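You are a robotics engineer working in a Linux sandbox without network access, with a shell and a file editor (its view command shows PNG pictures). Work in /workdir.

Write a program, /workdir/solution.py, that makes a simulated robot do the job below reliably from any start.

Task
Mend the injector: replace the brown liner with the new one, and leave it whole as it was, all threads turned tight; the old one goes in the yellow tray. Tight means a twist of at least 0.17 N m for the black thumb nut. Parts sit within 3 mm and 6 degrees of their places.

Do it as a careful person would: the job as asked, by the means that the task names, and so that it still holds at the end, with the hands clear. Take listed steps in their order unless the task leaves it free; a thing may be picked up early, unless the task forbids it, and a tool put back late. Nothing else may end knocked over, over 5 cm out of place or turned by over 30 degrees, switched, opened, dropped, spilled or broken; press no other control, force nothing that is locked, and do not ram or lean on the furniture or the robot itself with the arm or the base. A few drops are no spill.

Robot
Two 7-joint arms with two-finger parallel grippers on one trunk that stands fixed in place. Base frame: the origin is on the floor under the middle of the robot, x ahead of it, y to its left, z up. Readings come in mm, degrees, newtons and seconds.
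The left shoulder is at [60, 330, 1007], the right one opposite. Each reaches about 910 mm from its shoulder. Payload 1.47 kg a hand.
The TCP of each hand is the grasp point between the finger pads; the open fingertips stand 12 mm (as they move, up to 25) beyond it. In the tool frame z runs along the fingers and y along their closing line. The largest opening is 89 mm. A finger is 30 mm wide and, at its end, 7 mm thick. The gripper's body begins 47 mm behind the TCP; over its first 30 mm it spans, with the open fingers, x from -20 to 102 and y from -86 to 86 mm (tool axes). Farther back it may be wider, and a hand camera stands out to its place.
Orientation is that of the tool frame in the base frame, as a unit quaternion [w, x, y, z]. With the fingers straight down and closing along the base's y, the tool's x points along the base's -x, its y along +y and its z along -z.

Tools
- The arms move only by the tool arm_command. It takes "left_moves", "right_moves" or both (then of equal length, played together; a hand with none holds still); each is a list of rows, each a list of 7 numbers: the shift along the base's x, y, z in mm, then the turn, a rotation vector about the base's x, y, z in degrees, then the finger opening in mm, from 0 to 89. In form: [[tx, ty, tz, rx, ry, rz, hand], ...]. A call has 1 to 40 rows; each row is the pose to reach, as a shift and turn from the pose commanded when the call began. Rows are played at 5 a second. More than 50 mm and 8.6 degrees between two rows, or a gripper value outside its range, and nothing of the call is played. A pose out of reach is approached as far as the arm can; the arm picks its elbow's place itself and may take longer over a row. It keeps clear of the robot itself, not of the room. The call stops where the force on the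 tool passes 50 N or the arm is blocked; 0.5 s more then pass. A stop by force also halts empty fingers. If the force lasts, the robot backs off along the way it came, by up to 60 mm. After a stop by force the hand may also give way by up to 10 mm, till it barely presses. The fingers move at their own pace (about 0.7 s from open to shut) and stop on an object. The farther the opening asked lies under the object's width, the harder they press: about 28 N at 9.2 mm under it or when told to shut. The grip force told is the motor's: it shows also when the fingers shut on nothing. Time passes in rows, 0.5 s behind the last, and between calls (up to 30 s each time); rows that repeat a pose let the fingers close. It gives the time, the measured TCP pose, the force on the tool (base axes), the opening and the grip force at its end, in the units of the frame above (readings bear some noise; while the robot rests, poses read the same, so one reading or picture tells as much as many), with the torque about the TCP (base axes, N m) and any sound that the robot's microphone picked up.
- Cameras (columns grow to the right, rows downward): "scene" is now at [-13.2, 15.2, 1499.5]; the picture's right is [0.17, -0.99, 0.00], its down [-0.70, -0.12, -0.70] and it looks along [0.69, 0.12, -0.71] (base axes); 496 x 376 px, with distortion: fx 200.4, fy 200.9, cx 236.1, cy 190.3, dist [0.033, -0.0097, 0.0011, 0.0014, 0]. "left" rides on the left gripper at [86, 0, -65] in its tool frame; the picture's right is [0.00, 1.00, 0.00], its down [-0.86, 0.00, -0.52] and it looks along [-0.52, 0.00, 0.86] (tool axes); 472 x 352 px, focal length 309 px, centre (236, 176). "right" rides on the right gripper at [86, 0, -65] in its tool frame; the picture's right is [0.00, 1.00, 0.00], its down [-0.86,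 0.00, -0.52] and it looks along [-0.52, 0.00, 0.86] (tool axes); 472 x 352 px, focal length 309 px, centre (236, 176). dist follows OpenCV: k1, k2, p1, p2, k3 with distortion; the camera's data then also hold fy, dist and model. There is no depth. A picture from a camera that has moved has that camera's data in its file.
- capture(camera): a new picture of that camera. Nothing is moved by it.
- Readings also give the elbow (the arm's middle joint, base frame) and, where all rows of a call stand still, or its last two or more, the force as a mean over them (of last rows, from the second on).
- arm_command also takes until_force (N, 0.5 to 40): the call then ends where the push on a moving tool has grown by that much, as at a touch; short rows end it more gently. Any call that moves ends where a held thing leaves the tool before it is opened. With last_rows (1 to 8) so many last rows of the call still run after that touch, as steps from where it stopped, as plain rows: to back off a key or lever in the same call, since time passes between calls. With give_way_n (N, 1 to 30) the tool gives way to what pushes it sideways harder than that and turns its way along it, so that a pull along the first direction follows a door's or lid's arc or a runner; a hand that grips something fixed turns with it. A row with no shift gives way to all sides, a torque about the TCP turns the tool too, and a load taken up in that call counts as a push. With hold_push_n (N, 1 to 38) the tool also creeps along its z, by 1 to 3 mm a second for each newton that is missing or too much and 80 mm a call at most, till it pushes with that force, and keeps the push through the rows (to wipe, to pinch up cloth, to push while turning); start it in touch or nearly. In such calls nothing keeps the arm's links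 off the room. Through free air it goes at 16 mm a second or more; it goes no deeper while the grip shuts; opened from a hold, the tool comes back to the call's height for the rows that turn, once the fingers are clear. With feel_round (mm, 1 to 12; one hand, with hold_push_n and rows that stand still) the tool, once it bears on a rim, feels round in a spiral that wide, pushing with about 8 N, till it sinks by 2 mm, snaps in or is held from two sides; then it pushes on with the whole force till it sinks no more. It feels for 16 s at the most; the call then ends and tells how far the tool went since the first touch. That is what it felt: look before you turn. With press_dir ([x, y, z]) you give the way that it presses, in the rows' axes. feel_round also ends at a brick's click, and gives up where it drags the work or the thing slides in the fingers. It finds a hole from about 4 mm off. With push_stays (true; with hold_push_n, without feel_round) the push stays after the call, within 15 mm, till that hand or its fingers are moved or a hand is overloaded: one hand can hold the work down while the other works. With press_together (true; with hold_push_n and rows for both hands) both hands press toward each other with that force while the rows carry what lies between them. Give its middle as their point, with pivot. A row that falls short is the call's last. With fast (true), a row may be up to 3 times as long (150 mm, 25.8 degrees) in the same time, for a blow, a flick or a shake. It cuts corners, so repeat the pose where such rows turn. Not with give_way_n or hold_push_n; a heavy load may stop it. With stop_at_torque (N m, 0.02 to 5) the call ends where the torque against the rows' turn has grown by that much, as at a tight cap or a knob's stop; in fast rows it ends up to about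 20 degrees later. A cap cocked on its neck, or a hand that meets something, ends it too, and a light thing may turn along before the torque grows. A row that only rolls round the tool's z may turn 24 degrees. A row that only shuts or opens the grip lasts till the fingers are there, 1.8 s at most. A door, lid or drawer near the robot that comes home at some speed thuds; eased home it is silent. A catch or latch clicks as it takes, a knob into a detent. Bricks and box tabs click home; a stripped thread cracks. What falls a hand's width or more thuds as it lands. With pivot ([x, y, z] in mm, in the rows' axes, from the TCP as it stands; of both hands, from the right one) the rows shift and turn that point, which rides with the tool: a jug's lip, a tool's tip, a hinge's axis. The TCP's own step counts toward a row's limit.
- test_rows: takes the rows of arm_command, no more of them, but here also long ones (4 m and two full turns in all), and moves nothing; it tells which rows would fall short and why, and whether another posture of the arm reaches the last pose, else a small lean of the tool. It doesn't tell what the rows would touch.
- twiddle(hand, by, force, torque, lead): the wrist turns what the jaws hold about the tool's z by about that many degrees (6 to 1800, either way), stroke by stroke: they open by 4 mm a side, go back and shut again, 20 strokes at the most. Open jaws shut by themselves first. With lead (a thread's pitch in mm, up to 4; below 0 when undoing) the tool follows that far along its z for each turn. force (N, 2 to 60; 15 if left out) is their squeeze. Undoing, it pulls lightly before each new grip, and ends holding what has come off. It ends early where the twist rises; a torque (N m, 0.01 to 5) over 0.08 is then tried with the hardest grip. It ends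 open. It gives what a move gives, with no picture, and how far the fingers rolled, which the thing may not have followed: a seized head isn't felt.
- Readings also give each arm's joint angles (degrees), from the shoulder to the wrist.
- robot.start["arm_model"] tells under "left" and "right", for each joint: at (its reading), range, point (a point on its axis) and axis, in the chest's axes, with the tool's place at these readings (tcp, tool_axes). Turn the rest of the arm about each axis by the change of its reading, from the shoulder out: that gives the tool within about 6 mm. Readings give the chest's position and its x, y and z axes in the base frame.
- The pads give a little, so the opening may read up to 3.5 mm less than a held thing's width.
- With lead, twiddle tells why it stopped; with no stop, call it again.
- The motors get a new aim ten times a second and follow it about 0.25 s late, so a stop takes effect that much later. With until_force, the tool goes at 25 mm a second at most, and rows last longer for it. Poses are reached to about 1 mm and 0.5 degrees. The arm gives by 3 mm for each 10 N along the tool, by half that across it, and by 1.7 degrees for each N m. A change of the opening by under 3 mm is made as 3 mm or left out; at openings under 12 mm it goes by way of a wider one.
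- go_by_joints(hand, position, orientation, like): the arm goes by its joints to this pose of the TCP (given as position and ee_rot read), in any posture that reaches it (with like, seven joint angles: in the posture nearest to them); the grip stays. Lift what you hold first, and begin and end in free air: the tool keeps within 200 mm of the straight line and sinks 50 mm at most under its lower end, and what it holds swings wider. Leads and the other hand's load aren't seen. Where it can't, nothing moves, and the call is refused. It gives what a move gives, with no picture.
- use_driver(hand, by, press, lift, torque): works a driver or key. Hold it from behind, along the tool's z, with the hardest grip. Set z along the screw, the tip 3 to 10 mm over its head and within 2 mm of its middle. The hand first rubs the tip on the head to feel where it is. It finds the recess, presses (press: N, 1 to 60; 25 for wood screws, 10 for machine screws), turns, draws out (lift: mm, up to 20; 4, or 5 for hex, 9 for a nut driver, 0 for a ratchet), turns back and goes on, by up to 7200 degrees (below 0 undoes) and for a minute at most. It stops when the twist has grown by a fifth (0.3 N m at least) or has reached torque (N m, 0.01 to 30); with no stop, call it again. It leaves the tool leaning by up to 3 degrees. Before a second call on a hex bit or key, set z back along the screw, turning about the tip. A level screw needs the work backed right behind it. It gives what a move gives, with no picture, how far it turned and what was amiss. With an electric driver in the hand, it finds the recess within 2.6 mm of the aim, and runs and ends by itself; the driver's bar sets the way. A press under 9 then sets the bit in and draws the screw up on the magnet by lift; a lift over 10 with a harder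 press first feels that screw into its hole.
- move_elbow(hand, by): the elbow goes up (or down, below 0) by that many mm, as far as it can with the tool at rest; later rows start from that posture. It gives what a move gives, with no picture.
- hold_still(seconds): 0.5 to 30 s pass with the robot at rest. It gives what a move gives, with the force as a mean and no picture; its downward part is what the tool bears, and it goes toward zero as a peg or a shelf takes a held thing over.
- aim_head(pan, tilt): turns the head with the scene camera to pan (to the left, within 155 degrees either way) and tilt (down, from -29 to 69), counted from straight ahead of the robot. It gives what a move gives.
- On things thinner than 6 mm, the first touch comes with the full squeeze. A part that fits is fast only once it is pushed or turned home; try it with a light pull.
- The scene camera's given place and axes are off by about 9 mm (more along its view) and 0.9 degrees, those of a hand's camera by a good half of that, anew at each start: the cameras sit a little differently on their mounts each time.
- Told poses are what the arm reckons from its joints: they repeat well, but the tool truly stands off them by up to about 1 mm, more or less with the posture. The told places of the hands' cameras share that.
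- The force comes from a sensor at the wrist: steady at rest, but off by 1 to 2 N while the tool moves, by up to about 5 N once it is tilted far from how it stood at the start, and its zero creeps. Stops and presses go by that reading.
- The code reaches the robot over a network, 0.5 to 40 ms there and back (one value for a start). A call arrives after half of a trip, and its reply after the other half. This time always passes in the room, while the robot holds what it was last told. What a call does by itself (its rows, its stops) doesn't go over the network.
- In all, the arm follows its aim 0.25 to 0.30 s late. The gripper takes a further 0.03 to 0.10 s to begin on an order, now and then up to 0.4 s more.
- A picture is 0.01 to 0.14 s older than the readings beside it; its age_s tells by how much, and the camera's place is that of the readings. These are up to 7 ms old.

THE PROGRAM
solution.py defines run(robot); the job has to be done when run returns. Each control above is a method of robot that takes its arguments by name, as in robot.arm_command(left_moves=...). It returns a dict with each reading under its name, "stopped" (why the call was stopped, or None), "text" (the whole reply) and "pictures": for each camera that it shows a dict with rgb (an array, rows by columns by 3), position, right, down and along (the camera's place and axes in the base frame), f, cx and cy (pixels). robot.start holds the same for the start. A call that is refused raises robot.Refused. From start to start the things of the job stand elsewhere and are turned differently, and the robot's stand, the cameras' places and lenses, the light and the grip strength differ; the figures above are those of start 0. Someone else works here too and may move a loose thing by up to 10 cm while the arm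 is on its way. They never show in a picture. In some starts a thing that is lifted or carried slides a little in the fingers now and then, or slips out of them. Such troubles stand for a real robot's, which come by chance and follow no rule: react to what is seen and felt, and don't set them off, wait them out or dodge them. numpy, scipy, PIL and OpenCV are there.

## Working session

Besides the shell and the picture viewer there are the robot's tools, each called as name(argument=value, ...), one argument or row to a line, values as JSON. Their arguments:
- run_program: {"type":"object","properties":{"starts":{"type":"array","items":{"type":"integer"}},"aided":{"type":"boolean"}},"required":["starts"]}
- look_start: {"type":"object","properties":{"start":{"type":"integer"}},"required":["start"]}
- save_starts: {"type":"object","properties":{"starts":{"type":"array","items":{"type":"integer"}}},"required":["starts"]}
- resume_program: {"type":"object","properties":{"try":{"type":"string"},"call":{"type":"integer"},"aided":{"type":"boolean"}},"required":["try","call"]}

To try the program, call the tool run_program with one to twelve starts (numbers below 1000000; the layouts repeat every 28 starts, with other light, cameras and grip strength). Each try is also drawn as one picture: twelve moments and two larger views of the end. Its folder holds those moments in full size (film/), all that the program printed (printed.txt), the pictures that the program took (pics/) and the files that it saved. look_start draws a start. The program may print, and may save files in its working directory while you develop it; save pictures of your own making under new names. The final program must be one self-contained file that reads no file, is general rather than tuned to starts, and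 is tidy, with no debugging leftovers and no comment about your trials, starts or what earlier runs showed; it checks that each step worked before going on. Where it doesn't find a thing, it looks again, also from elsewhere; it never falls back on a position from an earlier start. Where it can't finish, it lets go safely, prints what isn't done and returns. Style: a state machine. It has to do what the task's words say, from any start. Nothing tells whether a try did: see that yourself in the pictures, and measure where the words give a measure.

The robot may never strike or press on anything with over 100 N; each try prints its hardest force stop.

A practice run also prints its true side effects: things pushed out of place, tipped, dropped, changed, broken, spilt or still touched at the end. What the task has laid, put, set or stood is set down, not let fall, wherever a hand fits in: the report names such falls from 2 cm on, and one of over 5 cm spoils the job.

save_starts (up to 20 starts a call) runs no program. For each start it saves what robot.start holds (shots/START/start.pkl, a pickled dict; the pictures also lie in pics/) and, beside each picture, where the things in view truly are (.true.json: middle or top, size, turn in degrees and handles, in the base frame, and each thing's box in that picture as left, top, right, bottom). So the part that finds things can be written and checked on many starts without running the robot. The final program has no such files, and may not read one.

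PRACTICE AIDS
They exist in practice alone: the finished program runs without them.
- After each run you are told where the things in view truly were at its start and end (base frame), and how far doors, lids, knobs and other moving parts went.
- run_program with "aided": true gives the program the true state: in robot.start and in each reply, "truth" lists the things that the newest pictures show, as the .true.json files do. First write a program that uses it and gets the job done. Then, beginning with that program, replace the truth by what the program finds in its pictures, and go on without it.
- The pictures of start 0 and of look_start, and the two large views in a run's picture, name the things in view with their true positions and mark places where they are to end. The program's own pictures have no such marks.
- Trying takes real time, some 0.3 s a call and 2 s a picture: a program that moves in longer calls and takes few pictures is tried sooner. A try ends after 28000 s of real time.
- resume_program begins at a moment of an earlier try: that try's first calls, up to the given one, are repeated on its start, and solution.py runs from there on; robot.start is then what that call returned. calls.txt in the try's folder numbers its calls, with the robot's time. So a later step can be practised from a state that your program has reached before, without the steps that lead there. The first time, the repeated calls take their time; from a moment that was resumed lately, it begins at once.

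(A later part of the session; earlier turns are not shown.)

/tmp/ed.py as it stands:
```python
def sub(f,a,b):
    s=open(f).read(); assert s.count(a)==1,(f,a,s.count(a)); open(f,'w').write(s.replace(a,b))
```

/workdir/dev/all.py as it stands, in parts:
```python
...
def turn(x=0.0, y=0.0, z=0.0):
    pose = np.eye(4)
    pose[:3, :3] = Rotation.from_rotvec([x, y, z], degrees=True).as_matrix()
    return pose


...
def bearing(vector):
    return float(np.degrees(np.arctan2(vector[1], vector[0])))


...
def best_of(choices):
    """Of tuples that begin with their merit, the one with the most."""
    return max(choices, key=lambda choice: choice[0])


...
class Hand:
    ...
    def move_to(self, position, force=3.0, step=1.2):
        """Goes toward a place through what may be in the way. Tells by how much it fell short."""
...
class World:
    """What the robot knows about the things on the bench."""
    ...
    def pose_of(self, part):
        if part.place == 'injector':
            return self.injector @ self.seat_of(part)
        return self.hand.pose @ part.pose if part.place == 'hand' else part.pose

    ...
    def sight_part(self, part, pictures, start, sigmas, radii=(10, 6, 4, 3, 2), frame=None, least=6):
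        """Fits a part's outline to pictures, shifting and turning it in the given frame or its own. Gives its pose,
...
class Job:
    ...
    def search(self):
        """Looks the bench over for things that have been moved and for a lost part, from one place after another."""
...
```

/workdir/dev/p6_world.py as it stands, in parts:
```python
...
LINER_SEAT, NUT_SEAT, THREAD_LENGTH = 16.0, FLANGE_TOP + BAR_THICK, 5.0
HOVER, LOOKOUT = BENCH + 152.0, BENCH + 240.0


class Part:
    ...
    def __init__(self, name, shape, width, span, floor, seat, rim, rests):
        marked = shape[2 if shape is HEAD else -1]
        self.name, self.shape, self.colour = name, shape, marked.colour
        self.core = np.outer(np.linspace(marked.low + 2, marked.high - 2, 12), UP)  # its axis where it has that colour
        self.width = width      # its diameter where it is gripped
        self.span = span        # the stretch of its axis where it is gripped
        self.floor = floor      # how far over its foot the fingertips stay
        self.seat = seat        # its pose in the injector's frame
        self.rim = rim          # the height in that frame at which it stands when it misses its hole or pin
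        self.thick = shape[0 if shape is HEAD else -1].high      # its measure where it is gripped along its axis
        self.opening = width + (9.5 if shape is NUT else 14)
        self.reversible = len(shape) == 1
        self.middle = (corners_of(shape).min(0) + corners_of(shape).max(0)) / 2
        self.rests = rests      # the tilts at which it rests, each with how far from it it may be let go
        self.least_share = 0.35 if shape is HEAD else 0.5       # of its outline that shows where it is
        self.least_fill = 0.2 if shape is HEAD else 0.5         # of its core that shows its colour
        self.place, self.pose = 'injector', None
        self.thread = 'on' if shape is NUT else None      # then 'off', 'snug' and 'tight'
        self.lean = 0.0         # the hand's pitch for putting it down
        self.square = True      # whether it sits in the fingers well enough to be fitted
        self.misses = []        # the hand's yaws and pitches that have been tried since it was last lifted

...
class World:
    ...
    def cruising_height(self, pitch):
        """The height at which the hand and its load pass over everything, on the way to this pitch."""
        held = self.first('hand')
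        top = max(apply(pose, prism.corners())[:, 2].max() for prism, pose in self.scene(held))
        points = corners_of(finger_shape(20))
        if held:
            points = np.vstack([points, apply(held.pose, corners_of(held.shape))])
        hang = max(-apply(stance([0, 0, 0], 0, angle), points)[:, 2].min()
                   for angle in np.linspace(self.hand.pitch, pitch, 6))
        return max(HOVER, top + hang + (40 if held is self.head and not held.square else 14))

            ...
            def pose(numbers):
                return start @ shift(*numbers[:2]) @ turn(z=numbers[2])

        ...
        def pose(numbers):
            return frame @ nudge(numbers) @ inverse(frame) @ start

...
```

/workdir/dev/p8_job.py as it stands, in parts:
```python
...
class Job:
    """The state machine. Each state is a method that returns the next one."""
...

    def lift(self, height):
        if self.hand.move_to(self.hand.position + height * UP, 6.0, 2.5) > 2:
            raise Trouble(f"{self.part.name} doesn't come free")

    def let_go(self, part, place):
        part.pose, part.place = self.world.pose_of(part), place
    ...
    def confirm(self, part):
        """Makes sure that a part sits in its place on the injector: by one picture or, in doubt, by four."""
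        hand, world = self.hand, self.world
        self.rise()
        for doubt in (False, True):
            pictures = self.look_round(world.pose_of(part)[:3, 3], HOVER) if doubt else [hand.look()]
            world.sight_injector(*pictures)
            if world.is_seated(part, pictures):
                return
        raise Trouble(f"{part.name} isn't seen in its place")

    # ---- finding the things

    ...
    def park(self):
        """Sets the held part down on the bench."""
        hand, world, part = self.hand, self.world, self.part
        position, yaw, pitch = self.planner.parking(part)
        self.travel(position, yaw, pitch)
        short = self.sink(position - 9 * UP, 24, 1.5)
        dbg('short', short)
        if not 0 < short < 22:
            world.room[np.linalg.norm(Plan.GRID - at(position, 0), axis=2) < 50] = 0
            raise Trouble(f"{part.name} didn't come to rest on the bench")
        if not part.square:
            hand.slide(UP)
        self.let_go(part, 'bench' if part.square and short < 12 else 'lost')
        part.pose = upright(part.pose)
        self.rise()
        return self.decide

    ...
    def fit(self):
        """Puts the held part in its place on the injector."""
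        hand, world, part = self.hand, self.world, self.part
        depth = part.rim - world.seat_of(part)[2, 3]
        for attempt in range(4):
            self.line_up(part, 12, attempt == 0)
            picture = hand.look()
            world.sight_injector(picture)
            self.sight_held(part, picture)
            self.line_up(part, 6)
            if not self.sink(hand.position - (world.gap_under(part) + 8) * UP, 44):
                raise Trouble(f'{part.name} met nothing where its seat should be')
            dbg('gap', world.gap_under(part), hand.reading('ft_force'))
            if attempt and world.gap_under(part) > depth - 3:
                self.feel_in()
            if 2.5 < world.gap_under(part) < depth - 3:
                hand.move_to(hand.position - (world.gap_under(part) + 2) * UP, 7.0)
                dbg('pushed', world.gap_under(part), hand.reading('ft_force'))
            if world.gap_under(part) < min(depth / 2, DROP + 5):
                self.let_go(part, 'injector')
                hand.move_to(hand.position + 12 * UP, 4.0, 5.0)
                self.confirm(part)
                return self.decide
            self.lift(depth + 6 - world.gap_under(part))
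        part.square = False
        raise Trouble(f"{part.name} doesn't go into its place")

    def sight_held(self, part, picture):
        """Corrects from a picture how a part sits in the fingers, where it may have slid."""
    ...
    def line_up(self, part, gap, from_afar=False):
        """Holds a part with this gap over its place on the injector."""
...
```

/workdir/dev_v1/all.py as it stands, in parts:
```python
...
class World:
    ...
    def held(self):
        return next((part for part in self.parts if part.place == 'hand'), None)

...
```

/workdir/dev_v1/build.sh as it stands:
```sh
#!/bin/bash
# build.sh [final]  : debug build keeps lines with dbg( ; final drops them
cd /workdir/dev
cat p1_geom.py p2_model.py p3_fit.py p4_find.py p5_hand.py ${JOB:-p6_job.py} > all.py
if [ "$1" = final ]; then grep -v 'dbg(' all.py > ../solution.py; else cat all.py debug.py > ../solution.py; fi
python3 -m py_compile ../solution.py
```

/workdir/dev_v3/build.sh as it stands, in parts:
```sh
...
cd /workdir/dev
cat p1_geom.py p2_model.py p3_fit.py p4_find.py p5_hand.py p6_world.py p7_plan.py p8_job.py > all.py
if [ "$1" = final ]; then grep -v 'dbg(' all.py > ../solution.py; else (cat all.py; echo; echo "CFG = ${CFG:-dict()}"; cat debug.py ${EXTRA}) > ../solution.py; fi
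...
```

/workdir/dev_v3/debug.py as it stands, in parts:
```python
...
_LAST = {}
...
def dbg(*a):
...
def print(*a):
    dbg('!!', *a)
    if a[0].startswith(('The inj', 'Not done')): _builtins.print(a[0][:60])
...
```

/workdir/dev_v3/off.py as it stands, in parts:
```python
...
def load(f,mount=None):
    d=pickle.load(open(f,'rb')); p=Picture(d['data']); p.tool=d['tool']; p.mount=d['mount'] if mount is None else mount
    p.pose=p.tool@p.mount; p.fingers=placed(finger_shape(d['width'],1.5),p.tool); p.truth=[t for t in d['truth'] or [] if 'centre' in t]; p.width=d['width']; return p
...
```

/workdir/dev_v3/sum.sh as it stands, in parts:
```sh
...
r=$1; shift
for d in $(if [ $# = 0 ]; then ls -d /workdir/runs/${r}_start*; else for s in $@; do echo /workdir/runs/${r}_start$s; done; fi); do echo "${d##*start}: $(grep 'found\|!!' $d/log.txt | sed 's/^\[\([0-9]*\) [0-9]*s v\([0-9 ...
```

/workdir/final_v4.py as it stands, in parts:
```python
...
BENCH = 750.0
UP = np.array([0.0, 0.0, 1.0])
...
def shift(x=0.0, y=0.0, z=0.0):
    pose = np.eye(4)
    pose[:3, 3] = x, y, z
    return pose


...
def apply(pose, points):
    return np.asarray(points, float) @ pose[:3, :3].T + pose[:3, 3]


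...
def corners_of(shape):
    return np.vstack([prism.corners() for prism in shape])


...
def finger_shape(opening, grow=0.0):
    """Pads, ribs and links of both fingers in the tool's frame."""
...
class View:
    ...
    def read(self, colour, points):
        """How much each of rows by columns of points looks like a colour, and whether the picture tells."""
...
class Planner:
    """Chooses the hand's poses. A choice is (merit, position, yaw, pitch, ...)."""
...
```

```bash
cd /workdir/dev; cp ../final_v4.py ../solution.py; cp -r /workdir/dev /workdir/dev_v4f; python3 - <<'E'
exec(open('/tmp/ed.py').read())
sub('p6_world.py',"""        self.seat = seat        # its pose in the injector's frame
""","""        self.sag = max(span[1] - floor, LEEWAY)     # how far it may slide down in the fingers
        self.seat = seat        # its pose in the injector's frame
""")
sub('p6_world.py',"HOVER, LOOKOUT = BENCH + 152.0, BENCH + 240.0\n","HOVER, LOOKOUT, LEEWAY = BENCH + 152.0, BENCH + 240.0, 14.0\n")
sub('p6_world.py',"""        points = corners_of(finger_shape(20))
        if held:
            points = np.vstack([points, apply(held.pose, corners_of(held.shape))])
""","""        points, spare = corners_of(finger_shape(20)), LEEWAY
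        if held:
            points = np.vstack([points, apply(held.pose, corners_of(held.shape))])
            spare = 40 if held is self.head and not held.square else held.sag
""")
sub('p6_world.py',"top + hang + (40 if held is self.head and not held.square else 14))","top + hang + spare)")
sub('p8_job.py',"if not 0 < short < 22:","if not 0 < short < 9 + part.sag:")
E
cat > x_sag.py <<'E'


# rig: grips each part too high once on its way off and once on its way back, and believes the usual grip
_SAG, _DONE = [8, 8, 17, 3.5, 9, 9], set()
_take, _grasp = Job.take, Planner.grasp
def _high_grasp(self, part, pose, plain, must_gain=False):
    g = _grasp(self, part, pose, plain, must_gain)
    return (g[0] + _LAST.get('sag', 0) * UP, *g[1:]) if g else g
def take(self):
    k = self.world.parts.index(self.part); key = (k, self.world.old.place == 'injector')
    sag = _LAST['sag'] = _SAG[k] if key not in _DONE and self.part.place != 'astray' else 0
    try: nxt = _take(self)
    finally: _LAST['sag'] = 0
    if sag:
        _DONE.add(key); up = self.hand.pose[:3, :3].T @ UP
        self.part.pose = shift(*(sag * up)) @ self.part.pose; dbg('!! sag', self.part.name, sag)
    return nxt
Job.take, Planner.grasp = take, _high_grasp
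E
cat build.sh; CFG="dict(cap=2400)" EXTRA=x_sag.py ./build.sh
```

```text
#!/bin/bash
# build.sh [final]  : debug build keeps lines with dbg( ; final drops them.  CFG='dict(...)' sets debug options; EXTRA=file appended
cd /workdir/dev
cat p1_geom.py p2_model.py p3_fit.py p4_find.py p5_hand.py p6_world.py p7_plan.py p8_job.py > all.py
if [ "$1" = final ]; then grep -v 'dbg(' all.py > ../solution.py; else (cat all.py; echo; echo "CFG = ${CFG:-dict()}"; cat debug.py ${EXTRA}) > ../solution.py; fi
python3 -m py_compile ../solution.py
```

run_program(
  starts=[16,20,9,3],
  aided=true,
)

```text
start 16: the program ran to its end; ended at 1101 s after 611 calls; force stops 0; side effects: split nut0 on the floor; picture: runs/040_start16/film.png
truly, at the start (base frame, mm): injector body middle [599.0, 65.0, 799.0], turned -127.0 degrees; new liner middle [684.0, 251.0, 793.0], turned -107.0 degrees; injector head middle [599.0, 65.0, 844.0], turned -127.0 degrees; black thumb nut middle [626.0, 101.0, 846.0], turned -127.0 degrees; black thumb nut middle [572.0, 29.0, 846.0], turned -127.0 degrees; split scrap top [625.0, -183.0, 754.0], turned -82.0 degrees; yellow tray middle [625.0, -183.0, 762.0], turned -82.0 degrees; liner holder middle [684.0, 251.0, 767.0], turned -107.0 degrees
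truly, at the end (base frame, mm): injector body middle [608.0, 79.0, 799.0], turned -127.0 degrees; injector head middle [608.0, 78.0, 844.0], turned -127.0 degrees; black thumb nut middle [540.0, -41.0, 760.0], turned 27.0 degrees; split scrap top [627.0, -183.0, 754.0], turned -82.0 degrees; liner holder middle [684.0, 251.0, 767.0], turned -107.0 degrees
Not done: the first thumb nut is not in its place; the secon

start 20: the program ran to its end; ended at 1194 s after 671 calls; force stops 0; side effects: none; picture: runs/040_start20/film.png
truly, at the start (base frame, mm): injector body middle [695.0, 62.0, 799.0], turned -59.0 degrees; new liner middle [691.0, 269.0, 793.0], turned -89.0 degrees; injector head middle [695.0, 62.0, 844.0], turned -59.0 degrees; black thumb nut middle [672.0, 101.0, 846.0], turned -59.0 degrees; black thumb nut middle [718.0, 23.0, 846.0], turned -59.0 degrees; split scrap top [631.0, -173.0, 754.0], turned -99.0 degrees; liner holder middle [691.0, 269.0, 767.0], turned -89.0 degrees; yellow tray middle [631.0, -173.0, 762.0], turned -99.0 degrees
truly, at the end (base frame, mm): injector body middle [693.0, 64.0, 799.0], turned -59.0 degrees; injector head middle [693.0, 65.0, 844.0], turned -58.0 degrees; black thumb nut middle [669.0, 103.0, 846.0], turned 80.0 degrees; black thumb nut middle [716.0, 26.0, 846.0], turned -178.0 degrees; brown liner middle [654.0, -176.0, 757.0], turned 79.0 degrees; split scrap top [632.0, -174.0, 754.0], turned -99.0 degrees; liner holder middle [691.0, 269.0, 767.0], turned -89.0 degrees
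The injector is mended.

start 9: the program ran to its end; ended at 1000 s after 512 calls; force stops 0; side effects: none; picture: runs/040_start9/film.png
truly, at the start (base frame, mm): injector body middle [576.0, 119.0, 799.0], turned -69.0 degrees; new liner middle [670.0, 362.0, 793.0], turned -82.0 degrees; injector head middle [576.0, 119.0, 844.0], turned -69.0 degrees; black thumb nut middle [560.0, 161.0, 846.0], turned -69.0 degrees; black thumb nut middle [592.0, 77.0, 846.0], turned -69.0 degrees; split scrap top [626.0, -100.0, 754.0], turned -82.0 degrees; yellow tray middle [626.0, -100.0, 762.0], turned -82.0 degrees; liner holder middle [670.0, 362.0, 767.0], turned -82.0 degrees
truly, at the end (base frame, mm): injector body middle [566.0, 146.0, 799.0], turned -71.0 degrees; injector head middle [566.0, 146.0, 844.0], turned -71.0 degrees; black thumb nut middle [551.0, 189.0, 846.0], turned -32.0 degrees; black thumb nut middle [580.0, 104.0, 846.0], turned 16.0 degrees; brown liner middle [648.0, -96.0, 757.0], turned 97.0 degrees; split scrap top [626.0, -100.0, 754.0], turned -82.0 degrees; liner holder middle [670.0, 362.0, 767.0], turned -82.0 degrees
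The injector is mended.

start 3: the program ran to its end; ended at 911 s after 468 calls; force stops 0; side effects: none; picture: runs/040_start3/film.png
truly, at the start (base frame, mm): injector body middle [567.0, 80.0, 799.0], turned -83.0 degrees; new liner middle [683.0, 311.0, 793.0], turned -95.0 degrees; injector head middle [567.0, 80.0, 844.0], turned -83.0 degrees; black thumb nut middle [561.0, 125.0, 846.0], turned -83.0 degrees; black thumb nut middle [572.0, 36.0, 846.0], turned -83.0 degrees; split scrap top [643.0, -135.0, 754.0], turned -94.0 degrees; liner holder middle [683.0, 311.0, 767.0], turned -95.0 degrees; yellow tray middle [643.0, -135.0, 762.0], turned -94.0 degrees
truly, at the end (base frame, mm): injector body middle [564.0, 83.0, 799.0], turned -84.0 degrees; injector head middle [564.0, 84.0, 844.0], turned -83.0 degrees; black thumb nut middle [559.0, 128.0, 846.0], turned -23.0 degrees; black thumb nut middle [569.0, 38.0, 846.0], turned 32.0 degrees; brown liner middle [666.0, -136.0, 757.0], turned 81.0 degrees; split scrap top [645.0, -135.0, 754.0], turned -94.0 degrees; liner holder middle [683.0, 311.0, 767.0], turned -95.0 degrees
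The injector is mended.
```

```bash
cd /workdir/dev; for s in 9 16; do echo "=== $s"; grep "!!\|gap\|short\|pushed\|felt\| hand \[" ../runs/040_start$s/log.txt | sed 's/the //g' | cut -c1-130 | head -60; done
```

```text
=== 9
[65 136s v11] short 8.88
[100 232s v12] short 9.87
[109 248s v13] !! sag head 17
[113 258s v13] short 25.92
[139 309s v22] !! sag seal ring 3.5
[144 322s v22] short 12.8
[174 378s v31] !! sag brown liner 9
[185 398s v33] short 6.53
[201 425s v36] !! sag new liner 9
[205 429s v37] new liner hand [ 0.2 -0.1 -0.1 -0.  -0.  -0. ] 0.88 57
[211 441s v37] gap 8.91 [-0.5 -0.3  0.3]
[213 444s v37] pushed 8.91 [-0.6  0.   0.5]
[228 471s v40] !! sag seal ring 3.5
[232 475s v41] seal ring hand [-0.   0.  -3.2  0.   0.   0. ] 1.0 13
[237 484s v41] gap 0.36 [-0.4  0.2  0.2]
[251 506s v44] !! sag head 17
[255 510s v45] head hand [ 0.2 -0.5 -3.7 -0.  -0.   1.6] 0.33 34
[255 510s v45] !! fit: head sits askew in fingers
[268 533s v49] short 25.91
[303 597s v60] head hand [-0.3  0.   0.8 -0.   0.  -0.1] 0.79 90
[308 607s v60] gap 0.87 [-0.2  0.   0.7]
[322 632s v63] !! sag first thumb nut 8
[326 636s v64] first thumb nut hand [ 0.   0.   1.3  0.  -0.  -0. ] 0.19 6
[330 641s v64] gap 7.9 [-0.9  0.6  0.2]
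[334 645s v65] first thumb nut hand [ 0.1  0.1  0.9  0.  -0.  -0. ] 0.23 7
[339 651s v65] gap 8.0 [-0.4  0.2  0.5]
[340 668s v65] felt None
[343 670s v66] first thumb nut hand [ 0.  -0.   0.8 -0.  -0.   0. ] 0.21 6
[348 676s v66] gap 7.4 [-0.2  0.1  0.5]
[349 693s v66] felt None
[351 696s v66] !! fit: first thumb nut doesn't come free
[353 699s v66] !! search: it slipped out of fingers
[405 816s v78] !! sag second thumb nut 8
[409 822s v79] second thumb nut hand [-0.1  0.1 -7.6  0.   0.  -0. ] 1.0 25
[414 830s v79] gap 0.26 [-0.2  0.3  0.3]
[512 1000s v88] !! The injector is mended.
=== 16
[61 130s v11] short 10.86
[98 232s v12] short 9.78
[107 246s v13] !! sag head 17
[111 256s v13] short 25.81
[137 302s v22] !! sag seal ring 3.5
[142 317s v22] short 12.47
[171 369s v31] !! sag brown liner 9
[181 388s v33] short 6.96
[197 414s v36] !! sag new liner 9
[201 418s v37] new liner hand [ 0.1 -0.  -0.5 -0.  -0.  -0. ] 0.92 57
[205 428s v37] gap 8.66 [ 0.5 -1.1  0.6]
[207 431s v37] pushed 8.56 [ 0.1 -0.9  0.6]
[220 451s v40] !! take: fingers shut to 5.9 mm instead of 15.7
[251 502s v50] !! sag seal ring 3.5
[258 516s v50] short 12.68
[293 572s v61] seal ring hand [ 0.1  0.   0.1 -0.   0.  -0. ] 1.0 12
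[298 582s v61] gap 0.3 [ 0.7 -0.2  0.2]
[312 603s v64] !! sag head 17
[316 607s v65] head hand [ 0.3 -0.6 -6.2 -0.  -0.   0.3] 0.33 40
[316 607s v65] !! fit: head sits askew in fingers
[330 630s v69] short 25.66
[365 691s v80] head hand [ 0.3  0.   0.3 -0.  -0.   0. ] 0.7 83
[369 700s v80] gap 0.36 [ 0.7 -0.4  0.5]
[383 721s v83] !! sag first thumb nut 8
[388 730s v84] first thumb nut hand [-0.1  0.  -1.3  0.   0.   0. ] 0.43 13
[394 737s v84] gap 7.6 [ 1.5 -0.8  0.4]
[396 739s v84] !! fit: first thumb nut doesn't come free
[409 758s v89] first thumb nut hand [-0.1  0.1 -1.  -0.   0.   0. ] 0.4 12
[414 764s v89] gap 7.6 [ 0.7 -0.4  0.9]
[416 767s v89] !! fit: first thumb nut doesn't come free
[429 784s v93] !! fit: it slipped out of fingers
[609 1093s v177] !! search: first thumb nut isn't found where hand can get at it
[611 1101s v177] !! Not done: first thumb nut is not in its place; second thumb nut is not in its place; first thumb nut has not b
```

```bash
cd /workdir/runs; python3 - <<'E'
import glob,re,collections
ev=[];n=collections.Counter()
for f in sorted(glob.glob('0[1-3]*_start*/log.txt')):
    if int(f[:3])<17 or f[:3] in('026','028','032','033'): continue
    part=None;sq=False
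    for l in open(f):
        m=re.search(r'== (\w+) (the .*)',l)
        if m: state,part=m.group(1),m.group(2).strip(); first=True
        if ' held ' in l: sq=l.strip().endswith('0.0 True')
        m=re.search(r' short ([\d.]+)',l)
        if m and sq and state=='park':
            n['park']+=1
            if float(m.group(1))>11.6: ev.append((f[:-8],part[4:],'short',m.group(1)))
        m=re.search(r' hand \[(.*?)\] ([\d.]+)',l)
        if m and sq and first:
            v=[float(x) for x in m.group(1).split()]; n['fit']+=1
            if abs(v[2])>2.2 or float(m.group(2))<0.55: ev.append((f[:-8],part[4:],'pic',v[:3],m.group(2)))
        m=re.search(r' gap (-?[\d.]+)',l)
        if m and sq and first:
            first=False
            if float(m.group(1))>2.2: ev.append((f[:-8],part[4:],'gap',m.group(1)))
print(n,len(ev))
for e in ev[:70]: print(*e)
E
```

```text
Counter({'fit': 384, 'park': 348}) 44
017_start11 head gap 13.11
017_start14 new liner gap 26.15
017_start2 second thumb nut pic [-0.1, -0.1, 2.6] 1.0
017_start24 first thumb nut gap 6.69
018_start7 new liner gap 20.02
020_start29 second thumb nut gap 7.02
020_start36 new liner gap 19.03
020_start47 new liner gap 7.77
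022_start56 new liner gap 57.89
022_start65 new liner gap 10.44
022_start67 new liner gap 28.63
023_start63 new liner gap 8.07
023_start97 new liner gap 11.72
023_start97 head pic [-0.2, -0.3, -3.3] 0.28
023_start99 new liner gap 23.5
024_start63 new liner gap 13.23
024_start90 new liner pic [0.1, 0.4, -0.4] 0.52
024_start92 head gap 20.24
029_start13 head short 13.39
029_start13 new liner gap 8.45
029_start13 head gap 19.18
029_start16 head short 13.8
029_start3 new liner gap 8.16
029_start6 new liner gap 5.0
031_start12 first thumb nut gap 6.01
031_start12 second thumb nut gap 6.09
031_start21 first thumb nut gap 6.25
034_start10 head pic [-0.3, -0.0, -3.5] 0.81
034_start12 first thumb nut gap 6.39
034_start17 new liner gap 5.06
034_start19 head short 20.46
034_start21 new liner gap 22.42
034_start26 new liner pic [0.1, -0.0, -0.9] 0.5
034_start26 new liner gap 7.53
034_start4 new liner gap 3.75
034_start7 new liner gap 8.44
034_start8 new liner pic [-0.0, -0.1, 0.3] 0.33
034_start8 new liner gap 8.76
036_start11 second thumb nut gap 6.65
036_start13 first thumb nut gap 6.18
036_start14 second thumb nut pic [0.0, 0.0, 2.6] 1.0
036_start16 second thumb nut pic [-0.1, 0.0, 2.3] 1.0
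036_start2 new liner gap 4.3
036_start2 first thumb nut pic [-0.1, -0.0, 3.1] 1.0
```

```bash
cd /workdir/runs; for d in 017_start24 020_start29 031_start12 031_start21 034_start12 036_start11 036_start13; do echo "== $d: $(grep -h "nut hand \[\| gap \|felt\|pushed\|!!" $d/log.txt | awk '/nut hand/{on=1} on' | sed 's/^\[[0-9]* [0-9]*s v[0-9]*\] //; s/the \(first\|second\) thumb nut hand//; s/ *-\?0\. *-\?0\. *-\?0\. *\]/]/; s/\(gap [0-9.-]*\) .*/\1/; s/  */ /g' | head -12 | cut -c1-50 | tr '\n' '|')"; done; for d in 017_start11 024_start92 029_start13; do echo "== $d: $(grep -h "head hand \[\| gap \|felt\|pushed\|!!" $d/log.txt | awk '/head hand/{on=1} on' | sed 's/^\[[0-9]* [0-9]*s v[0-9]*\] //; s/the head hand//; s/\(gap [0-9.-]*\) .*/\1/; s/  */ /g' | head -8 | cut -c1-50 | tr '\n' '|')"; done; sed -n '/^326 /,/^353 /p' 040_start9/trace.txt | cut -c1-215
```

```text
== 017_start24:  [-0.4 0.1 0.4] 1.0 30|gap 6.69| [-0.2 0. 0.2] 1.0 30|gap 0.06| [-0.2 0.1 0.1] 1.0 20|gap -0.01|!! The injector is mended.|
== 020_start29:  [-0.1 0. 0.2] 1.0 22|gap -0.11| [-0.1 0.1 0.9] 1.0 22|gap 7.02| [-0.1 -0. 0.1] 1.0 22|gap 0.38|!! The injector is mended.|
== 031_start12:  [-0.2 0.1 0.4] 1.0 30|gap 6.01| [-0.1 0. 0.1] 1.0 32|gap 0.07| [-0.2 0. 0.1] 1.0 20|gap 6.09| [-0.2 -0. 0.2] 1.0 20|gap 0.14|!! The injector is mended.|
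== 031_start21:  [-0.2 -0. 0.2] 0.96 26|gap 6.25| [-0.1 0. 0.1] 0.96 25|gap 0.0| [-0.2 -0.1 0.3] 1.0 21|gap 0.06|!! The injector is mended.|
== 034_start12:  [-0.3 -0.1 0.3] 1.0 31|gap 6.39| [-0.1 -0. 0.1] 1.0 33|gap 0.08| [-0.2 -0. 0.1] 1.0 20|gap -0.06|!! The injector is mended.|
== 036_start11:  [ 0.3 -0. -0.1] 1.0 33|gap -0.37| [ 0. 0.1 0.2] 1.0 19|gap 6.65| [ 0.1 0. -0.1] 1.0 19|gap -0.23|!! The injector is mended.|
== 036_start13:  [-0.2 0.2 0.2] 1.0 26|gap 6.18| [-0.1 0. 0.1] 1.0 26|gap -0.45|!! fit: it slipped out of the fingers| [-0.1 0.2 0.2] 1.0 21|gap 0.15|!! The injector is mended.|
== 017_start11:  [-0.2 -0. 0.3 -0. -0. -0. ] 0.62 61|gap 13.11| [-0.1 0. 0. 0. 0. 0. ] 0.63 62|gap 0.71|gap 0.09|gap -0.39|!! The injector is mended.|
== 024_start92:  [-0.6 -0.1 0.7 -0. 0. -0.1] 0.84 100|gap 20.24| [ 0.4 0.1 -0.7 -0. -0. -0. ] 0.73 88|gap 0.04|
== 029_start13:  [-0.8 0.2 0.4 0. -0. -0.1] 0.78 96|gap 19.18|pushed 0.68 [-1.9 3.2 3.6]|gap -0.2|!! MOVE injector [ 2.3 -100. 0. ] -11.41|!! screw: the injector isn't where it was|gap -0.15|!! The injector is mended.|
326 capture left v064
327 637.3 arm 2x[-0.8  0.  -6.2  0.3  0.2  0.2 14.4] -> [559.6, 161.5, 885.0] w24.8 g26 F[-0.3, 0.1, 0.0] T[0.0, -0.06, 0.02] J[7, 17, 13, 110, -5, 54, -48] 
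328 638.2 arm 2x[ 0.3 -0.3 -0.2 -0.2 -0.5  0.2 14.4] -> [559.9, 161.2, 884.5] w24.8 g26 F[-0.6, 0.6, 0.0] T[0.02, -0.07, 0.01] J[7, 16, 13, 111, -4, 53, -47] 
329 640.1 arm 20x[  0.    0.  -21.7   0.    0.    0.   14.4] until_force=3.0 -> [559.8, 161.5, 878.7] w24.8 g26 F[-1.6, 1.1, 0.5] T[0.0, -0.04, 0.02] J[7, 17, 13, 111, -4, 52, -47] stopped in row 6 (left hand): the 
330 641.1 arm 15x[  0.1  -0.3 -15.9   0.    0.    0.   14.4] until_force=3.0 -> [559.8, 161.5, 878.7] w24.8 g26 F[-0.9, 0.6, 0.2] T[0.03, -0.04, 0.02] J[7, 17, 13, 111, -4, 52, -47] stopped in row 3 (left hand): the
331 642.3 arm 4x[ 0.   0.   6.1  0.   0.   0.  14.4] until_force=6.0 -> [559.9, 161.4, 879.0] w24.8 g26 F[-0.3, 0.0, 0.0] T[0.01, -0.06, 0.02] J[6, 17, 13, 111, -4, 52, -47] stopped in row 3 (left hand): the force o
332 643.6 arm 4x[-0.1  0.1  5.8  0.   0.   0.  14.4] until_force=6.0 -> [559.9, 161.8, 884.5] w24.8 g25 F[-0.6, 0.4, -0.3] T[-0.05, -0.09, 0.01] J[6, 16, 13, 111, -4, 53, -47] 
333 644.6 arm 2x[ 0.  -0.6  6.3  0.2  0.  -0.3 14.4] -> [560.4, 160.4, 891.1] w24.8 g26 F[-0.6, 0.1, 0.1] T[-0.02, -0.09, 0.01] J[7, 16, 13, 110, -5, 54, -47] 
334 capture left v065
335 645.7 arm 2x[-0.4  1.5 -6.3 -0.3  0.2  0.3 14.4] -> [559.7, 162.0, 884.4] w24.8 g26 F[-0.4, -0.6, 0.2] T[0.01, -0.02, 0.03] J[6, 16, 13, 111, -4, 53, -47] 
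336 646.7 arm 2x[ 0.3 -0.1  0.4  0.3  0.2 -0.3 14.4] -> [559.8, 162.1, 885.5] w24.8 g26 F[-0.1, -0.1, 0.1] T[0.02, -0.03, 0.02] J[6, 16, 13, 110, -5, 54, -48] 
337 647.6 arm 2x[ 0.2 -0.2 -0.7 -0.2 -0.3  0.2 14.4] -> [559.7, 162.1, 884.1] w24.8 g26 F[-0.4, -0.3, 0.1] T[0.01, -0.04, 0.02] J[6, 16, 13, 111, -4, 53, -48] 
338 649.4 arm 19x[  0.    0.  -21.3   0.    0.    0.   14.4] until_force=3.0 -> [560.0, 162.1, 878.8] w24.8 g26 F[-0.7, 0.2, 0.2] T[-0.04, -0.04, 0.02] J[6, 17, 13, 112, -4, 52, -47] stopped in row 6 (left hand): th
339 650.7 arm 15x[ -0.3   0.  -16.    0.    0.    0.   14.4] until_force=3.0 -> [560.0, 162.1, 878.8] w24.8 g26 F[-0.4, 0.2, 0.5] T[-0.03, -0.03, 0.02] J[6, 17, 13, 112, -4, 52, -47] stopped in row 4 (left hand): th
340 667.8 arm 5x[ 0.   0.   0.   0.   0.   0.  14.4] hold_push_n=5.0 feel_round=4.0 press_dir=[0.0, 0.0, -1.0] -> [555.3, 165.2, 878.3] w24.8 g26 F[-3.4, 0.5, 5.9] T[-0.02, 0.0, 0.04] J[6, 16, 13, 112, -4, 53, -47] 
341 669.2 arm 4x[ 0.   0.   6.5  0.   0.   0.  14.4] until_force=6.0 -> [555.8, 165.7, 881.4] w24.8 g26 F[-0.8, -1.6, -0.2] T[-0.03, -0.02, 0.03] J[6, 16, 13, 112, -4, 53, -48] 
342 670.1 arm 2x[ 4.2 -3.8  9.4 -0.1 -0.5 -0.3 14.4] -> [560.5, 162.6, 891.2] w24.8 g26 F[-0.5, 0.1, 0.2] T[0.01, -0.1, 0.03] J[6, 16, 13, 111, -5, 54, -48] 
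343 capture left v066
344 671.2 arm 2x[-5.1  2.7 -6.4 -0.1  0.3  1.5 14.4] -> [555.3, 165.6, 884.0] w24.8 g26 F[-0.2, -0.2, 0.1] T[0.02, -0.03, 0.03] J[6, 16, 13, 112, -4, 53, -46] 
345 672.2 arm 2x[ 0.1 -0.3  0.8  0.1 -0.3 -0.2 14.4] -> [555.4, 165.2, 885.2] w24.8 g26 F[-0.4, 0.0, 0.0] T[0.0, -0.05, 0.03] J[6, 15, 13, 112, -4, 53, -46] 
346 673.1 arm 2x[-0.   0.1 -0.4 -0.1  0.2 -0.2 14.4] -> [555.5, 165.2, 885.2] w24.8 g25 F[-0.2, 0.2, -0.3] T[-0.02, -0.02, 0.03] J[6, 16, 13, 112, -4, 54, -47] 
347 675.1 arm 20x[  0.    0.  -22.4   0.    0.    0.   14.4] until_force=3.0 -> [555.4, 165.3, 878.2] w24.8 g26 F[-0.4, 0.0, 0.3] T[0.03, -0.02, 0.03] J[6, 16, 13, 112, -4, 53, -47] stopped in row 7 (left hand): the
348 676.3 arm 14x[  0.1  -0.1 -15.4   0.    0.    0.   14.4] until_force=3.0 -> [555.4, 165.3, 878.2] w24.8 g26 F[-0.2, 0.1, 0.5] T[0.01, -0.04, 0.04] J[6, 16, 13, 112, -4, 52, -47] stopped in row 3 (left hand): the
349 693.4 arm 5x[ 0.   0.   0.   0.   0.   0.  14.4] hold_push_n=5.0 feel_round=4.0 press_dir=[0.0, 0.0, -1.0] -> [550.5, 170.1, 878.0] w24.8 g26 F[-0.8, 0.8, 7.0] T[-0.03, 0.1, 0.04] J[6, 15, 13, 114, -4, 52, -49] 
350 694.9 arm 4x[ 0.   0.   6.8  0.   0.   0.  14.4] until_force=6.0 -> [549.5, 170.2, 877.6] w24.8 g26 F[0.0, -0.1, 0.3] T[-0.04, -0.09, 0.04] J[6, 15, 13, 114, -4, 52, -49] stopped in row 4 (left hand): the force 
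351 696.1 arm 4x[ 1.  -0.1  7.2  0.   0.   0.  14.4] until_force=6.0 -> [549.6, 170.2, 877.6] w24.8 g25 F[-1.0, -0.1, -1.0] T[0.0, -0.05, 0.04] J[6, 15, 13, 114, -4, 52, -49] stopped in row 3 (left hand): the force 
352 697.0 arm 2x[ 0.   0.  29.2  0.1 -0.3 -0.  14.4] -> [549.4, 169.7, 905.5] w24.8 g26 F[0.1, -0.5, -14.7] T[-0.02, -0.03, 0.05] J[6, 12, 13, 112, -3, 56, -49] 
353 698.9 arm 12x[  0.2   0.5   1.3  -0.1  -0.2 -83.3  14.4] -> [551.0, 169.3, 909.4] w14.7 g0 F[-0.1, 0.1, 0.2] T[-0.02, -0.04, 0.03] J[1, 12, 18, 112, -4, 56, -99] stopped in row 7 (left hand): the held thing left
```

```bash
cd /workdir/dev; grep -l "come free" ../runs/0*/log.txt; python3 - <<'E'
exec(open('/tmp/ed.py').read())
sub('p8_job.py',"""    def lift(self, height):
        if self.hand.move_to(self.hand.position + height * UP, 6.0, 2.5) > 2:
""","""    def lift(self, height):
        \"\"\"Lifts the held part with a light pull. One that is caught is given up, so that nothing is forced.\"\"\"
        if self.hand.move_to(self.hand.position + height * UP, 6.0, 2.5) > 2:
            self.hand.holding = False
""")
sub('p8_job.py',"self.line_up(part, 12, attempt == 0)","self.line_up(part, part.sag, attempt == 0)")
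sub('p8_job.py',"""        hand, world = self.hand, self.world
        pose = world.pose_of(part)
        frame = shift(*apply(pose, np.mean(part.span) * UP)) @ turn(z=hand.yaw)
        sigmas = [0.7, 0.5, 3, 0, 0, 3 * (part is world.head)]
        pose, share = world.sight_part(part, [picture], pose, sigmas, (8, 5, 3, 2), frame)
        if share > part.least_share + 0.1:
""","""        hand, world = self.hand, self.world
        sigmas, fits = [0.7, 0.5, 3, 0, 0, 3 * (part is world.head)], []
        for sag in np.arange(0, part.sag, 3.0):
            start = shift(z=-sag) @ world.pose_of(part)
            frame = shift(*apply(start, np.mean(part.span) * UP)) @ turn(z=hand.yaw)
            pose, share = world.sight_part(part, [picture], start, sigmas, (8, 5, 3, 2), frame)
            fits.append((share - 0.15 * bool(sag), pose))
        merit, pose = best_of(fits)
        if merit > part.least_share + 0.1:
""")
E
cat > t_sag.py <<'E'
exec(open('/workdir/dev/off.py').read())
def dbg(*a): pass
import re,types
class H: pass
for d in sorted(sum((glob.glob(f'/workdir/runs/{r}_start*/') for r in sys.argv[1:]),[])):
    out=[]
    for v in sorted({int(m.group(1)) for m in re.finditer(r' v(\d+)\] the [a-z ]+ hand \[',open(d+'log.txt').read())}):
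        raw=pickle.load(open(d+f'v{v:03d}.pkl','rb')); k=raw['known']; p=load(d+f'v{v:03d}.pkl')
        h=H(); h.pose=p.tool; h.yaw=bearing(p.tool[:3,1])-90
        w=World(h); w.injector,w.tray,w.holder=k['injector'],k['tray'],k['holder']
        for a,q in zip(w.parts,k['parts']): a.place,a.pose,a.thread=q
        part=w.parts[k['part']]; before=w.pose_of(part); shares=[]
        orig=w.sight_part
        def spy(*a):
            r=orig(*a); shares.append(r[1]); return r
        w.sight_part=spy
        job=Job.__new__(Job); job.hand,job.world=h,w
        try: job.sight_held(part,p); res='%.1f'%(w.pose_of(part)-before)[2,3]
        except Trouble: res='askew'
        if max(shares[1:])-0.15>shares[0] or res=='askew' or '040' in d: out.append(f'v{v} {part.name[4:8]} {res} ({shares[0]:.2f}/{max(shares[1:]):.2f})')
        globals()['N']=globals().get('N',0)+1
    if out: print(d[14:-1],*out,sep=' | ')
print(N)
E
OMP_NUM_THREADS=1 timeout 500 python3 t_sag.py 040 020 029 031 034 036
```

```text
../runs/040_start16/log.txt
../runs/040_start9/log.txt
020_start31 | v25 seal 0.8 (0.78/1.00)
036_start9 | v51 seal 0.3 (0.77/0.92)
040_start16 | v37 new  -0.5 (0.92/0.87) | v61 seal 0.1 (1.00/1.00) | v65 head -16.3 (0.36/0.90) | v80 head 0.3 (0.69/0.69) | v84 firs -7.1 (0.46/1.00) | v89 firs -7.2 (0.40/1.00)
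040_start20 | v94 new  -0.7 (0.87/0.83) | v98 seal -1.7 (1.00/1.00) | v106 head -15.9 (0.34/0.89) | v125 head 0.9 (0.83/0.81) | v129 firs -7.2 (1.00/1.00) | v135 seco -7.1 (1.00/1.00)
040_start3 | v37 new  -1.7 (0.94/0.94) | v41 seal -3.3 (1.00/1.00) | v45 head -16.2 (0.32/0.90) | v60 head 0.8 (0.66/0.66) | v64 firs -8.2 (0.97/1.00) | v70 seco -7.3 (0.00/0.95) | v71 seco -6.6 (0.77/0.91)
040_start9 | v37 new  -0.1 (0.88/0.89) | v41 seal -3.2 (1.00/1.00) | v45 head -15.8 (0.40/0.87) | v60 head 0.8 (0.79/0.79) | v64 firs -8.2 (0.19/1.00) | v65 firs -8.1 (0.23/1.00) | v66 firs -7.8 (0.18/1.00) | v79 seco -7.6 (1.00/1.00)
249
```

```bash
cd /workdir/dev; CFG="dict(cap=2400)" EXTRA=x_sag.py ./build.sh
```

```text
(no output)
```

run_program(
  starts=[16,9,14,25],
  aided=true,
)

```text
start 16: the program ran to its end; ended at 819 s after 417 calls; force stops 0; side effects: none; picture: runs/041_start16/film.png
truly, at the start (base frame, mm): injector body middle [599.0, 65.0, 799.0], turned -127.0 degrees; new liner middle [684.0, 251.0, 793.0], turned -107.0 degrees; injector head middle [599.0, 65.0, 844.0], turned -127.0 degrees; black thumb nut middle [626.0, 101.0, 846.0], turned -127.0 degrees; black thumb nut middle [572.0, 29.0, 846.0], turned -127.0 degrees; split scrap top [625.0, -183.0, 754.0], turned -82.0 degrees; yellow tray middle [625.0, -183.0, 762.0], turned -82.0 degrees; liner holder middle [684.0, 251.0, 767.0], turned -107.0 degrees
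truly, at the end (base frame, mm): injector body middle [599.0, 65.0, 799.0], turned -127.0 degrees; injector head middle [599.0, 66.0, 844.0], turned -127.0 degrees; black thumb nut middle [626.0, 101.0, 846.0], turned 155.0 degrees; black thumb nut middle [572.0, 29.0, 846.0], turned -13.0 degrees; split scrap top [626.0, -183.0, 754.0], turned -82.0 degrees; liner holder middle [684.0, 251.0, 767.0], turned -107.0 degrees
The injector is mended.

start 9: the program ran to its end; ended at 822 s after 417 calls; force stops 0; side effects: none; picture: runs/041_start9/film.png
truly, at the start (base frame, mm): injector body middle [576.0, 119.0, 799.0], turned -69.0 degrees; new liner middle [670.0, 362.0, 793.0], turned -82.0 degrees; injector head middle [576.0, 119.0, 844.0], turned -69.0 degrees; black thumb nut middle [560.0, 161.0, 846.0], turned -69.0 degrees; black thumb nut middle [592.0, 77.0, 846.0], turned -69.0 degrees; split scrap top [626.0, -100.0, 754.0], turned -82.0 degrees; yellow tray middle [626.0, -100.0, 762.0], turned -82.0 degrees; liner holder middle [670.0, 362.0, 767.0], turned -82.0 degrees
truly, at the end (base frame, mm): injector body middle [575.0, 120.0, 799.0], turned -70.0 degrees; injector head middle [575.0, 119.0, 844.0], turned -70.0 degrees; black thumb nut middle [559.0, 162.0, 846.0], turned 20.0 degrees; black thumb nut middle [591.0, 77.0, 846.0], turned -177.0 degrees; brown liner middle [646.0, -96.0, 757.0], turned 97.0 degrees; split scrap top [626.0, -100.0, 754.0], turned -82.0 degrees; liner holder middle [670.0, 362.0, 767.0], turned -82.0 degrees
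The injector is mended.

start 14: the program ran to its end; ended at 884 s after 447 calls; force stops 0; side effects: none; picture: runs/041_start14/film.png
truly, at the start (base frame, mm): injector body middle [661.0, -52.0, 799.0], turned -78.0 degrees; new liner middle [704.0, 227.0, 793.0], turned -102.0 degrees; injector head middle [661.0, -52.0, 844.0], turned -78.0 degrees; black thumb nut middle [652.0, -8.0, 846.0], turned -78.0 degrees; black thumb nut middle [671.0, -96.0, 846.0], turned -78.0 degrees; split scrap top [750.0, -224.0, 754.0], turned -105.0 degrees; liner holder middle [704.0, 227.0, 767.0], turned -102.0 degrees
truly, at the end (base frame, mm): injector body middle [660.0, -50.0, 799.0], turned -78.0 degrees; injector head middle [660.0, -50.0, 844.0], turned -78.0 degrees; black thumb nut middle [651.0, -6.0, 846.0], turned -111.0 degrees; black thumb nut middle [669.0, -94.0, 846.0], turned -174.0 degrees; brown liner middle [765.0, -242.0, 757.0], turned -127.0 degrees; split scrap top [750.0, -224.0, 754.0], turned -105.0 degrees; liner holder middle [704.0, 227.0, 767.0], turned -102.0 degrees
truly, parts that move: vortex cup slides from 0 (shut) to 3 (open) mm: -0 at the start, -0 to -0 on the way, -0 at the end
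The injector is mended.

start 25: the program ran to its end; ended at 836 s after 412 calls; force stops 0; side effects: none; picture: runs/041_start25/film.png
truly, at the start (base frame, mm): injector body middle [684.0, 111.0, 799.0], turned -104.0 degrees; new liner middle [660.0, 350.0, 793.0], turned -99.0 degrees; injector head middle [684.0, 111.0, 844.0], turned -104.0 degrees; black thumb nut middle [695.0, 155.0, 846.0], turned -104.0 degrees; black thumb nut middle [673.0, 68.0, 846.0], turned -104.0 degrees; split scrap top [624.0, -88.0, 754.0], turned -99.0 degrees; yellow tray middle [624.0, -88.0, 762.0], turned -99.0 degrees
truly, at the end (base frame, mm): injector body middle [684.0, 112.0, 799.0], turned -104.0 degrees; injector head middle [684.0, 113.0, 844.0], turned -104.0 degrees; black thumb nut middle [695.0, 156.0, 846.0], turned -106.0 degrees; black thumb nut middle [673.0, 68.0, 846.0], turned 45.0 degrees; split scrap top [625.0, -88.0, 754.0], turned -99.0 degrees; liner holder middle [660.0, 350.0, 767.0], turned -99.0 degrees
The injector is mended.
```

```bash
cd /workdir/dev; for s in 16 9 14 25; do echo "$s: $(grep -h "!!\| gap \|felt" ../runs/041_start$s/log.txt | sed 's/^\[\([0-9]*\) [0-9]*s v[0-9]*\]/\1/; s/the //g; s/\(gap [0-9.-]*\) .*/\1/; s/thumb //' | cut -c1-50 | tr '\n' '|')"; done; grep "== take the first" ../runs/041_start16/log.txt ../runs/041_start9/log.txt; ls ../runs/041_start16/ck* ../runs/041_start9/ck* | sed 's/.*start//' | tr '\n' ' '
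```

```text
16: 107 !! sag head 17|141 !! sag seal ring 3.5|177 !! sag brown liner 9|203 !! sag new liner 9|213 gap 6.96|229 !! sag seal ring 3.5|239 gap 0.52|256 !! sag head 17|264 gap 0.27|279 !! sag first nut 8|289 gap 0.29|327 !! sag second nut 8|336 gap 0.17|417 !! The injector is mended.|
9: 110 !! sag head 17|141 !! sag seal ring 3.5|174 !! sag brown liner 9|201 !! sag new liner 9|209 gap 21.6|225 !! sag seal ring 3.5|233 gap 0.29|248 !! sag head 17|256 gap 0.75|270 !! sag first nut 8|279 gap -0.21|318 !! sag second nut 8|327 gap 0.49|417 !! The injector is mended.|
14: 117 !! sag head 17|148 !! sag seal ring 3.5|182 !! sag brown liner 9|208 !! sag new liner 9|219 gap 7.25|235 !! sag seal ring 3.5|242 gap 0.45|256 !! sag head 17|265 gap 0.54|282 !! sag first nut 8|291 gap 0.11|330 !! sag second nut 8|339 gap -0.17|447 !! The injector is mended.|
25: 111 !! sag head 17|143 !! sag seal ring 3.5|177 !! sag brown liner 9|203 !! sag new liner 9|213 gap 7.78|232 !! sag seal ring 3.5|241 gap 0.13|255 !! sag head 17|263 gap 0.59|277 !! sag first nut 8|287 gap -0.08|326 !! sag second nut 8|335 gap 0.04|412 !! The injector is mended.|
../runs/041_start16/log.txt:[268 529s v46] == take the first thumb nut
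../runs/041_start9/log.txt:[260 520s v46] == take the first thumb nut
16/ck0024.pkl 16/ck0056.pkl 16/ck0063.pkl 16/ck0092.pkl 16/ck0100.pkl 16/ck0107.pkl 16/ck0113.pkl 16/ck0130.pkl 16/ck0141.pkl 16/ck0148.pkl 16/ck0165.pkl 16/ck0177.pkl 16/ck0193.pkl 16/ck0203.pkl 16/ck0219.pkl 16/ck0229.pkl 16/ck0243.pkl 16/ck0256.pkl 16/ck0268.pkl 16/ck0279.pkl 16/ck0293.pkl 16/ck0318.pkl 16/ck0327.pkl 16/ck0340.pkl 16/ck0365.pkl 16/ck0394.pkl 16/ck0412.pkl 9/ck0024.pkl 9/ck0056.pkl 9/ck0064.pkl 9/ck0093.pkl 9/ck0100.pkl 9/ck0110.pkl 9/ck0116.pkl 9/ck0133.pkl 9/ck0141.pkl 9/ck0148.pkl 9/ck0165.pkl 9/ck0174.pkl 9/ck0191.pkl 9/ck0201.pkl 9/ck0215.pkl 9/ck0225.pkl 9/ck0237.pkl 9/ck0248.pkl 9/ck0260.pkl 9/ck0270.pkl 9/ck0283.pkl 9/ck0309.pkl 9/ck0318.pkl 9/ck0331.pkl 9/ck0357.pkl 9/ck0377.pkl 9/ck0412.pkl 
```

```bash
cd /workdir/dev; cat x_sag.py > /tmp/x_blind.py; cat >> /tmp/x_blind.py <<'E'
Job.sight_held = lambda self, part, picture: None
E
CFG="dict(cap=2400, resume='/workdir/runs/041_start16/ck0268.pkl')" EXTRA=/tmp/x_blind.py ./build.sh
```

```text
(no output)
```

resume_program(
  try="041_start16",
  call=268,
  aided=true,
)

```text
start 16: the program ran to its end; ended at 907 s after 200 calls; force stops 0; side effects: none; picture: runs/042_start16/film.png
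truly, at the start (base frame, mm): injector body middle [599.0, 65.0, 799.0], turned -127.0 degrees; new liner middle [684.0, 251.0, 793.0], turned -107.0 degrees; injector head middle [599.0, 65.0, 844.0], turned -127.0 degrees; black thumb nut middle [626.0, 101.0, 846.0], turned -127.0 degrees; black thumb nut middle [572.0, 29.0, 846.0], turned -127.0 degrees; split scrap top [625.0, -183.0, 754.0], turned -82.0 degrees; yellow tray middle [625.0, -183.0, 762.0], turned -82.0 degrees; liner holder middle [684.0, 251.0, 767.0], turned -107.0 degrees
truly, at the end (base frame, mm): injector body middle [595.0, 79.0, 799.0], turned -122.0 degrees; injector head middle [595.0, 79.0, 844.0], turned -121.0 degrees; black thumb nut middle [619.0, 117.0, 846.0], turned 167.0 degrees; black thumb nut middle [571.0, 41.0, 846.0], turned -30.0 degrees; split scrap top [626.0, -183.0, 754.0], turned -82.0 degrees; liner holder middle [684.0, 251.0, 767.0], turned -107.0 degrees
The injector is mended.
```

```bash
cd /workdir/dev; grep -h "!!\| gap \|felt\|== " ../runs/042_start16/log.txt | sed 's/^\[\([0-9]*\) [0-9]*s v[0-9]*\]/\1/; s/the //g; s/\(gap [0-9.-]*\) .*/\1/; s/thumb //' | cut -c1-60 | tr '\n' '|'
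```

```text
[268 0s v-1] == take first nut|278 !! sag first nut 8|278 == fit first nut|288 gap 7.6|297 gap 7.7|298 felt None|307 gap 7.3|308 felt None|310 !! fit: first nut doesn't come free|310 == recover first nut|312 == search first nut|329 == screw first nut|355 == take second nut|365 !! sag second nut 8|365 == fit second nut|372 gap 7.9|374 !! fit: second nut doesn't come free|374 == recover second nut|376 == search second nut|393 == screw second nut|420 == tighten first nut|441 == tighten second nut|463 == finish None|468 == report None|468 !! The injector is mended.|
```

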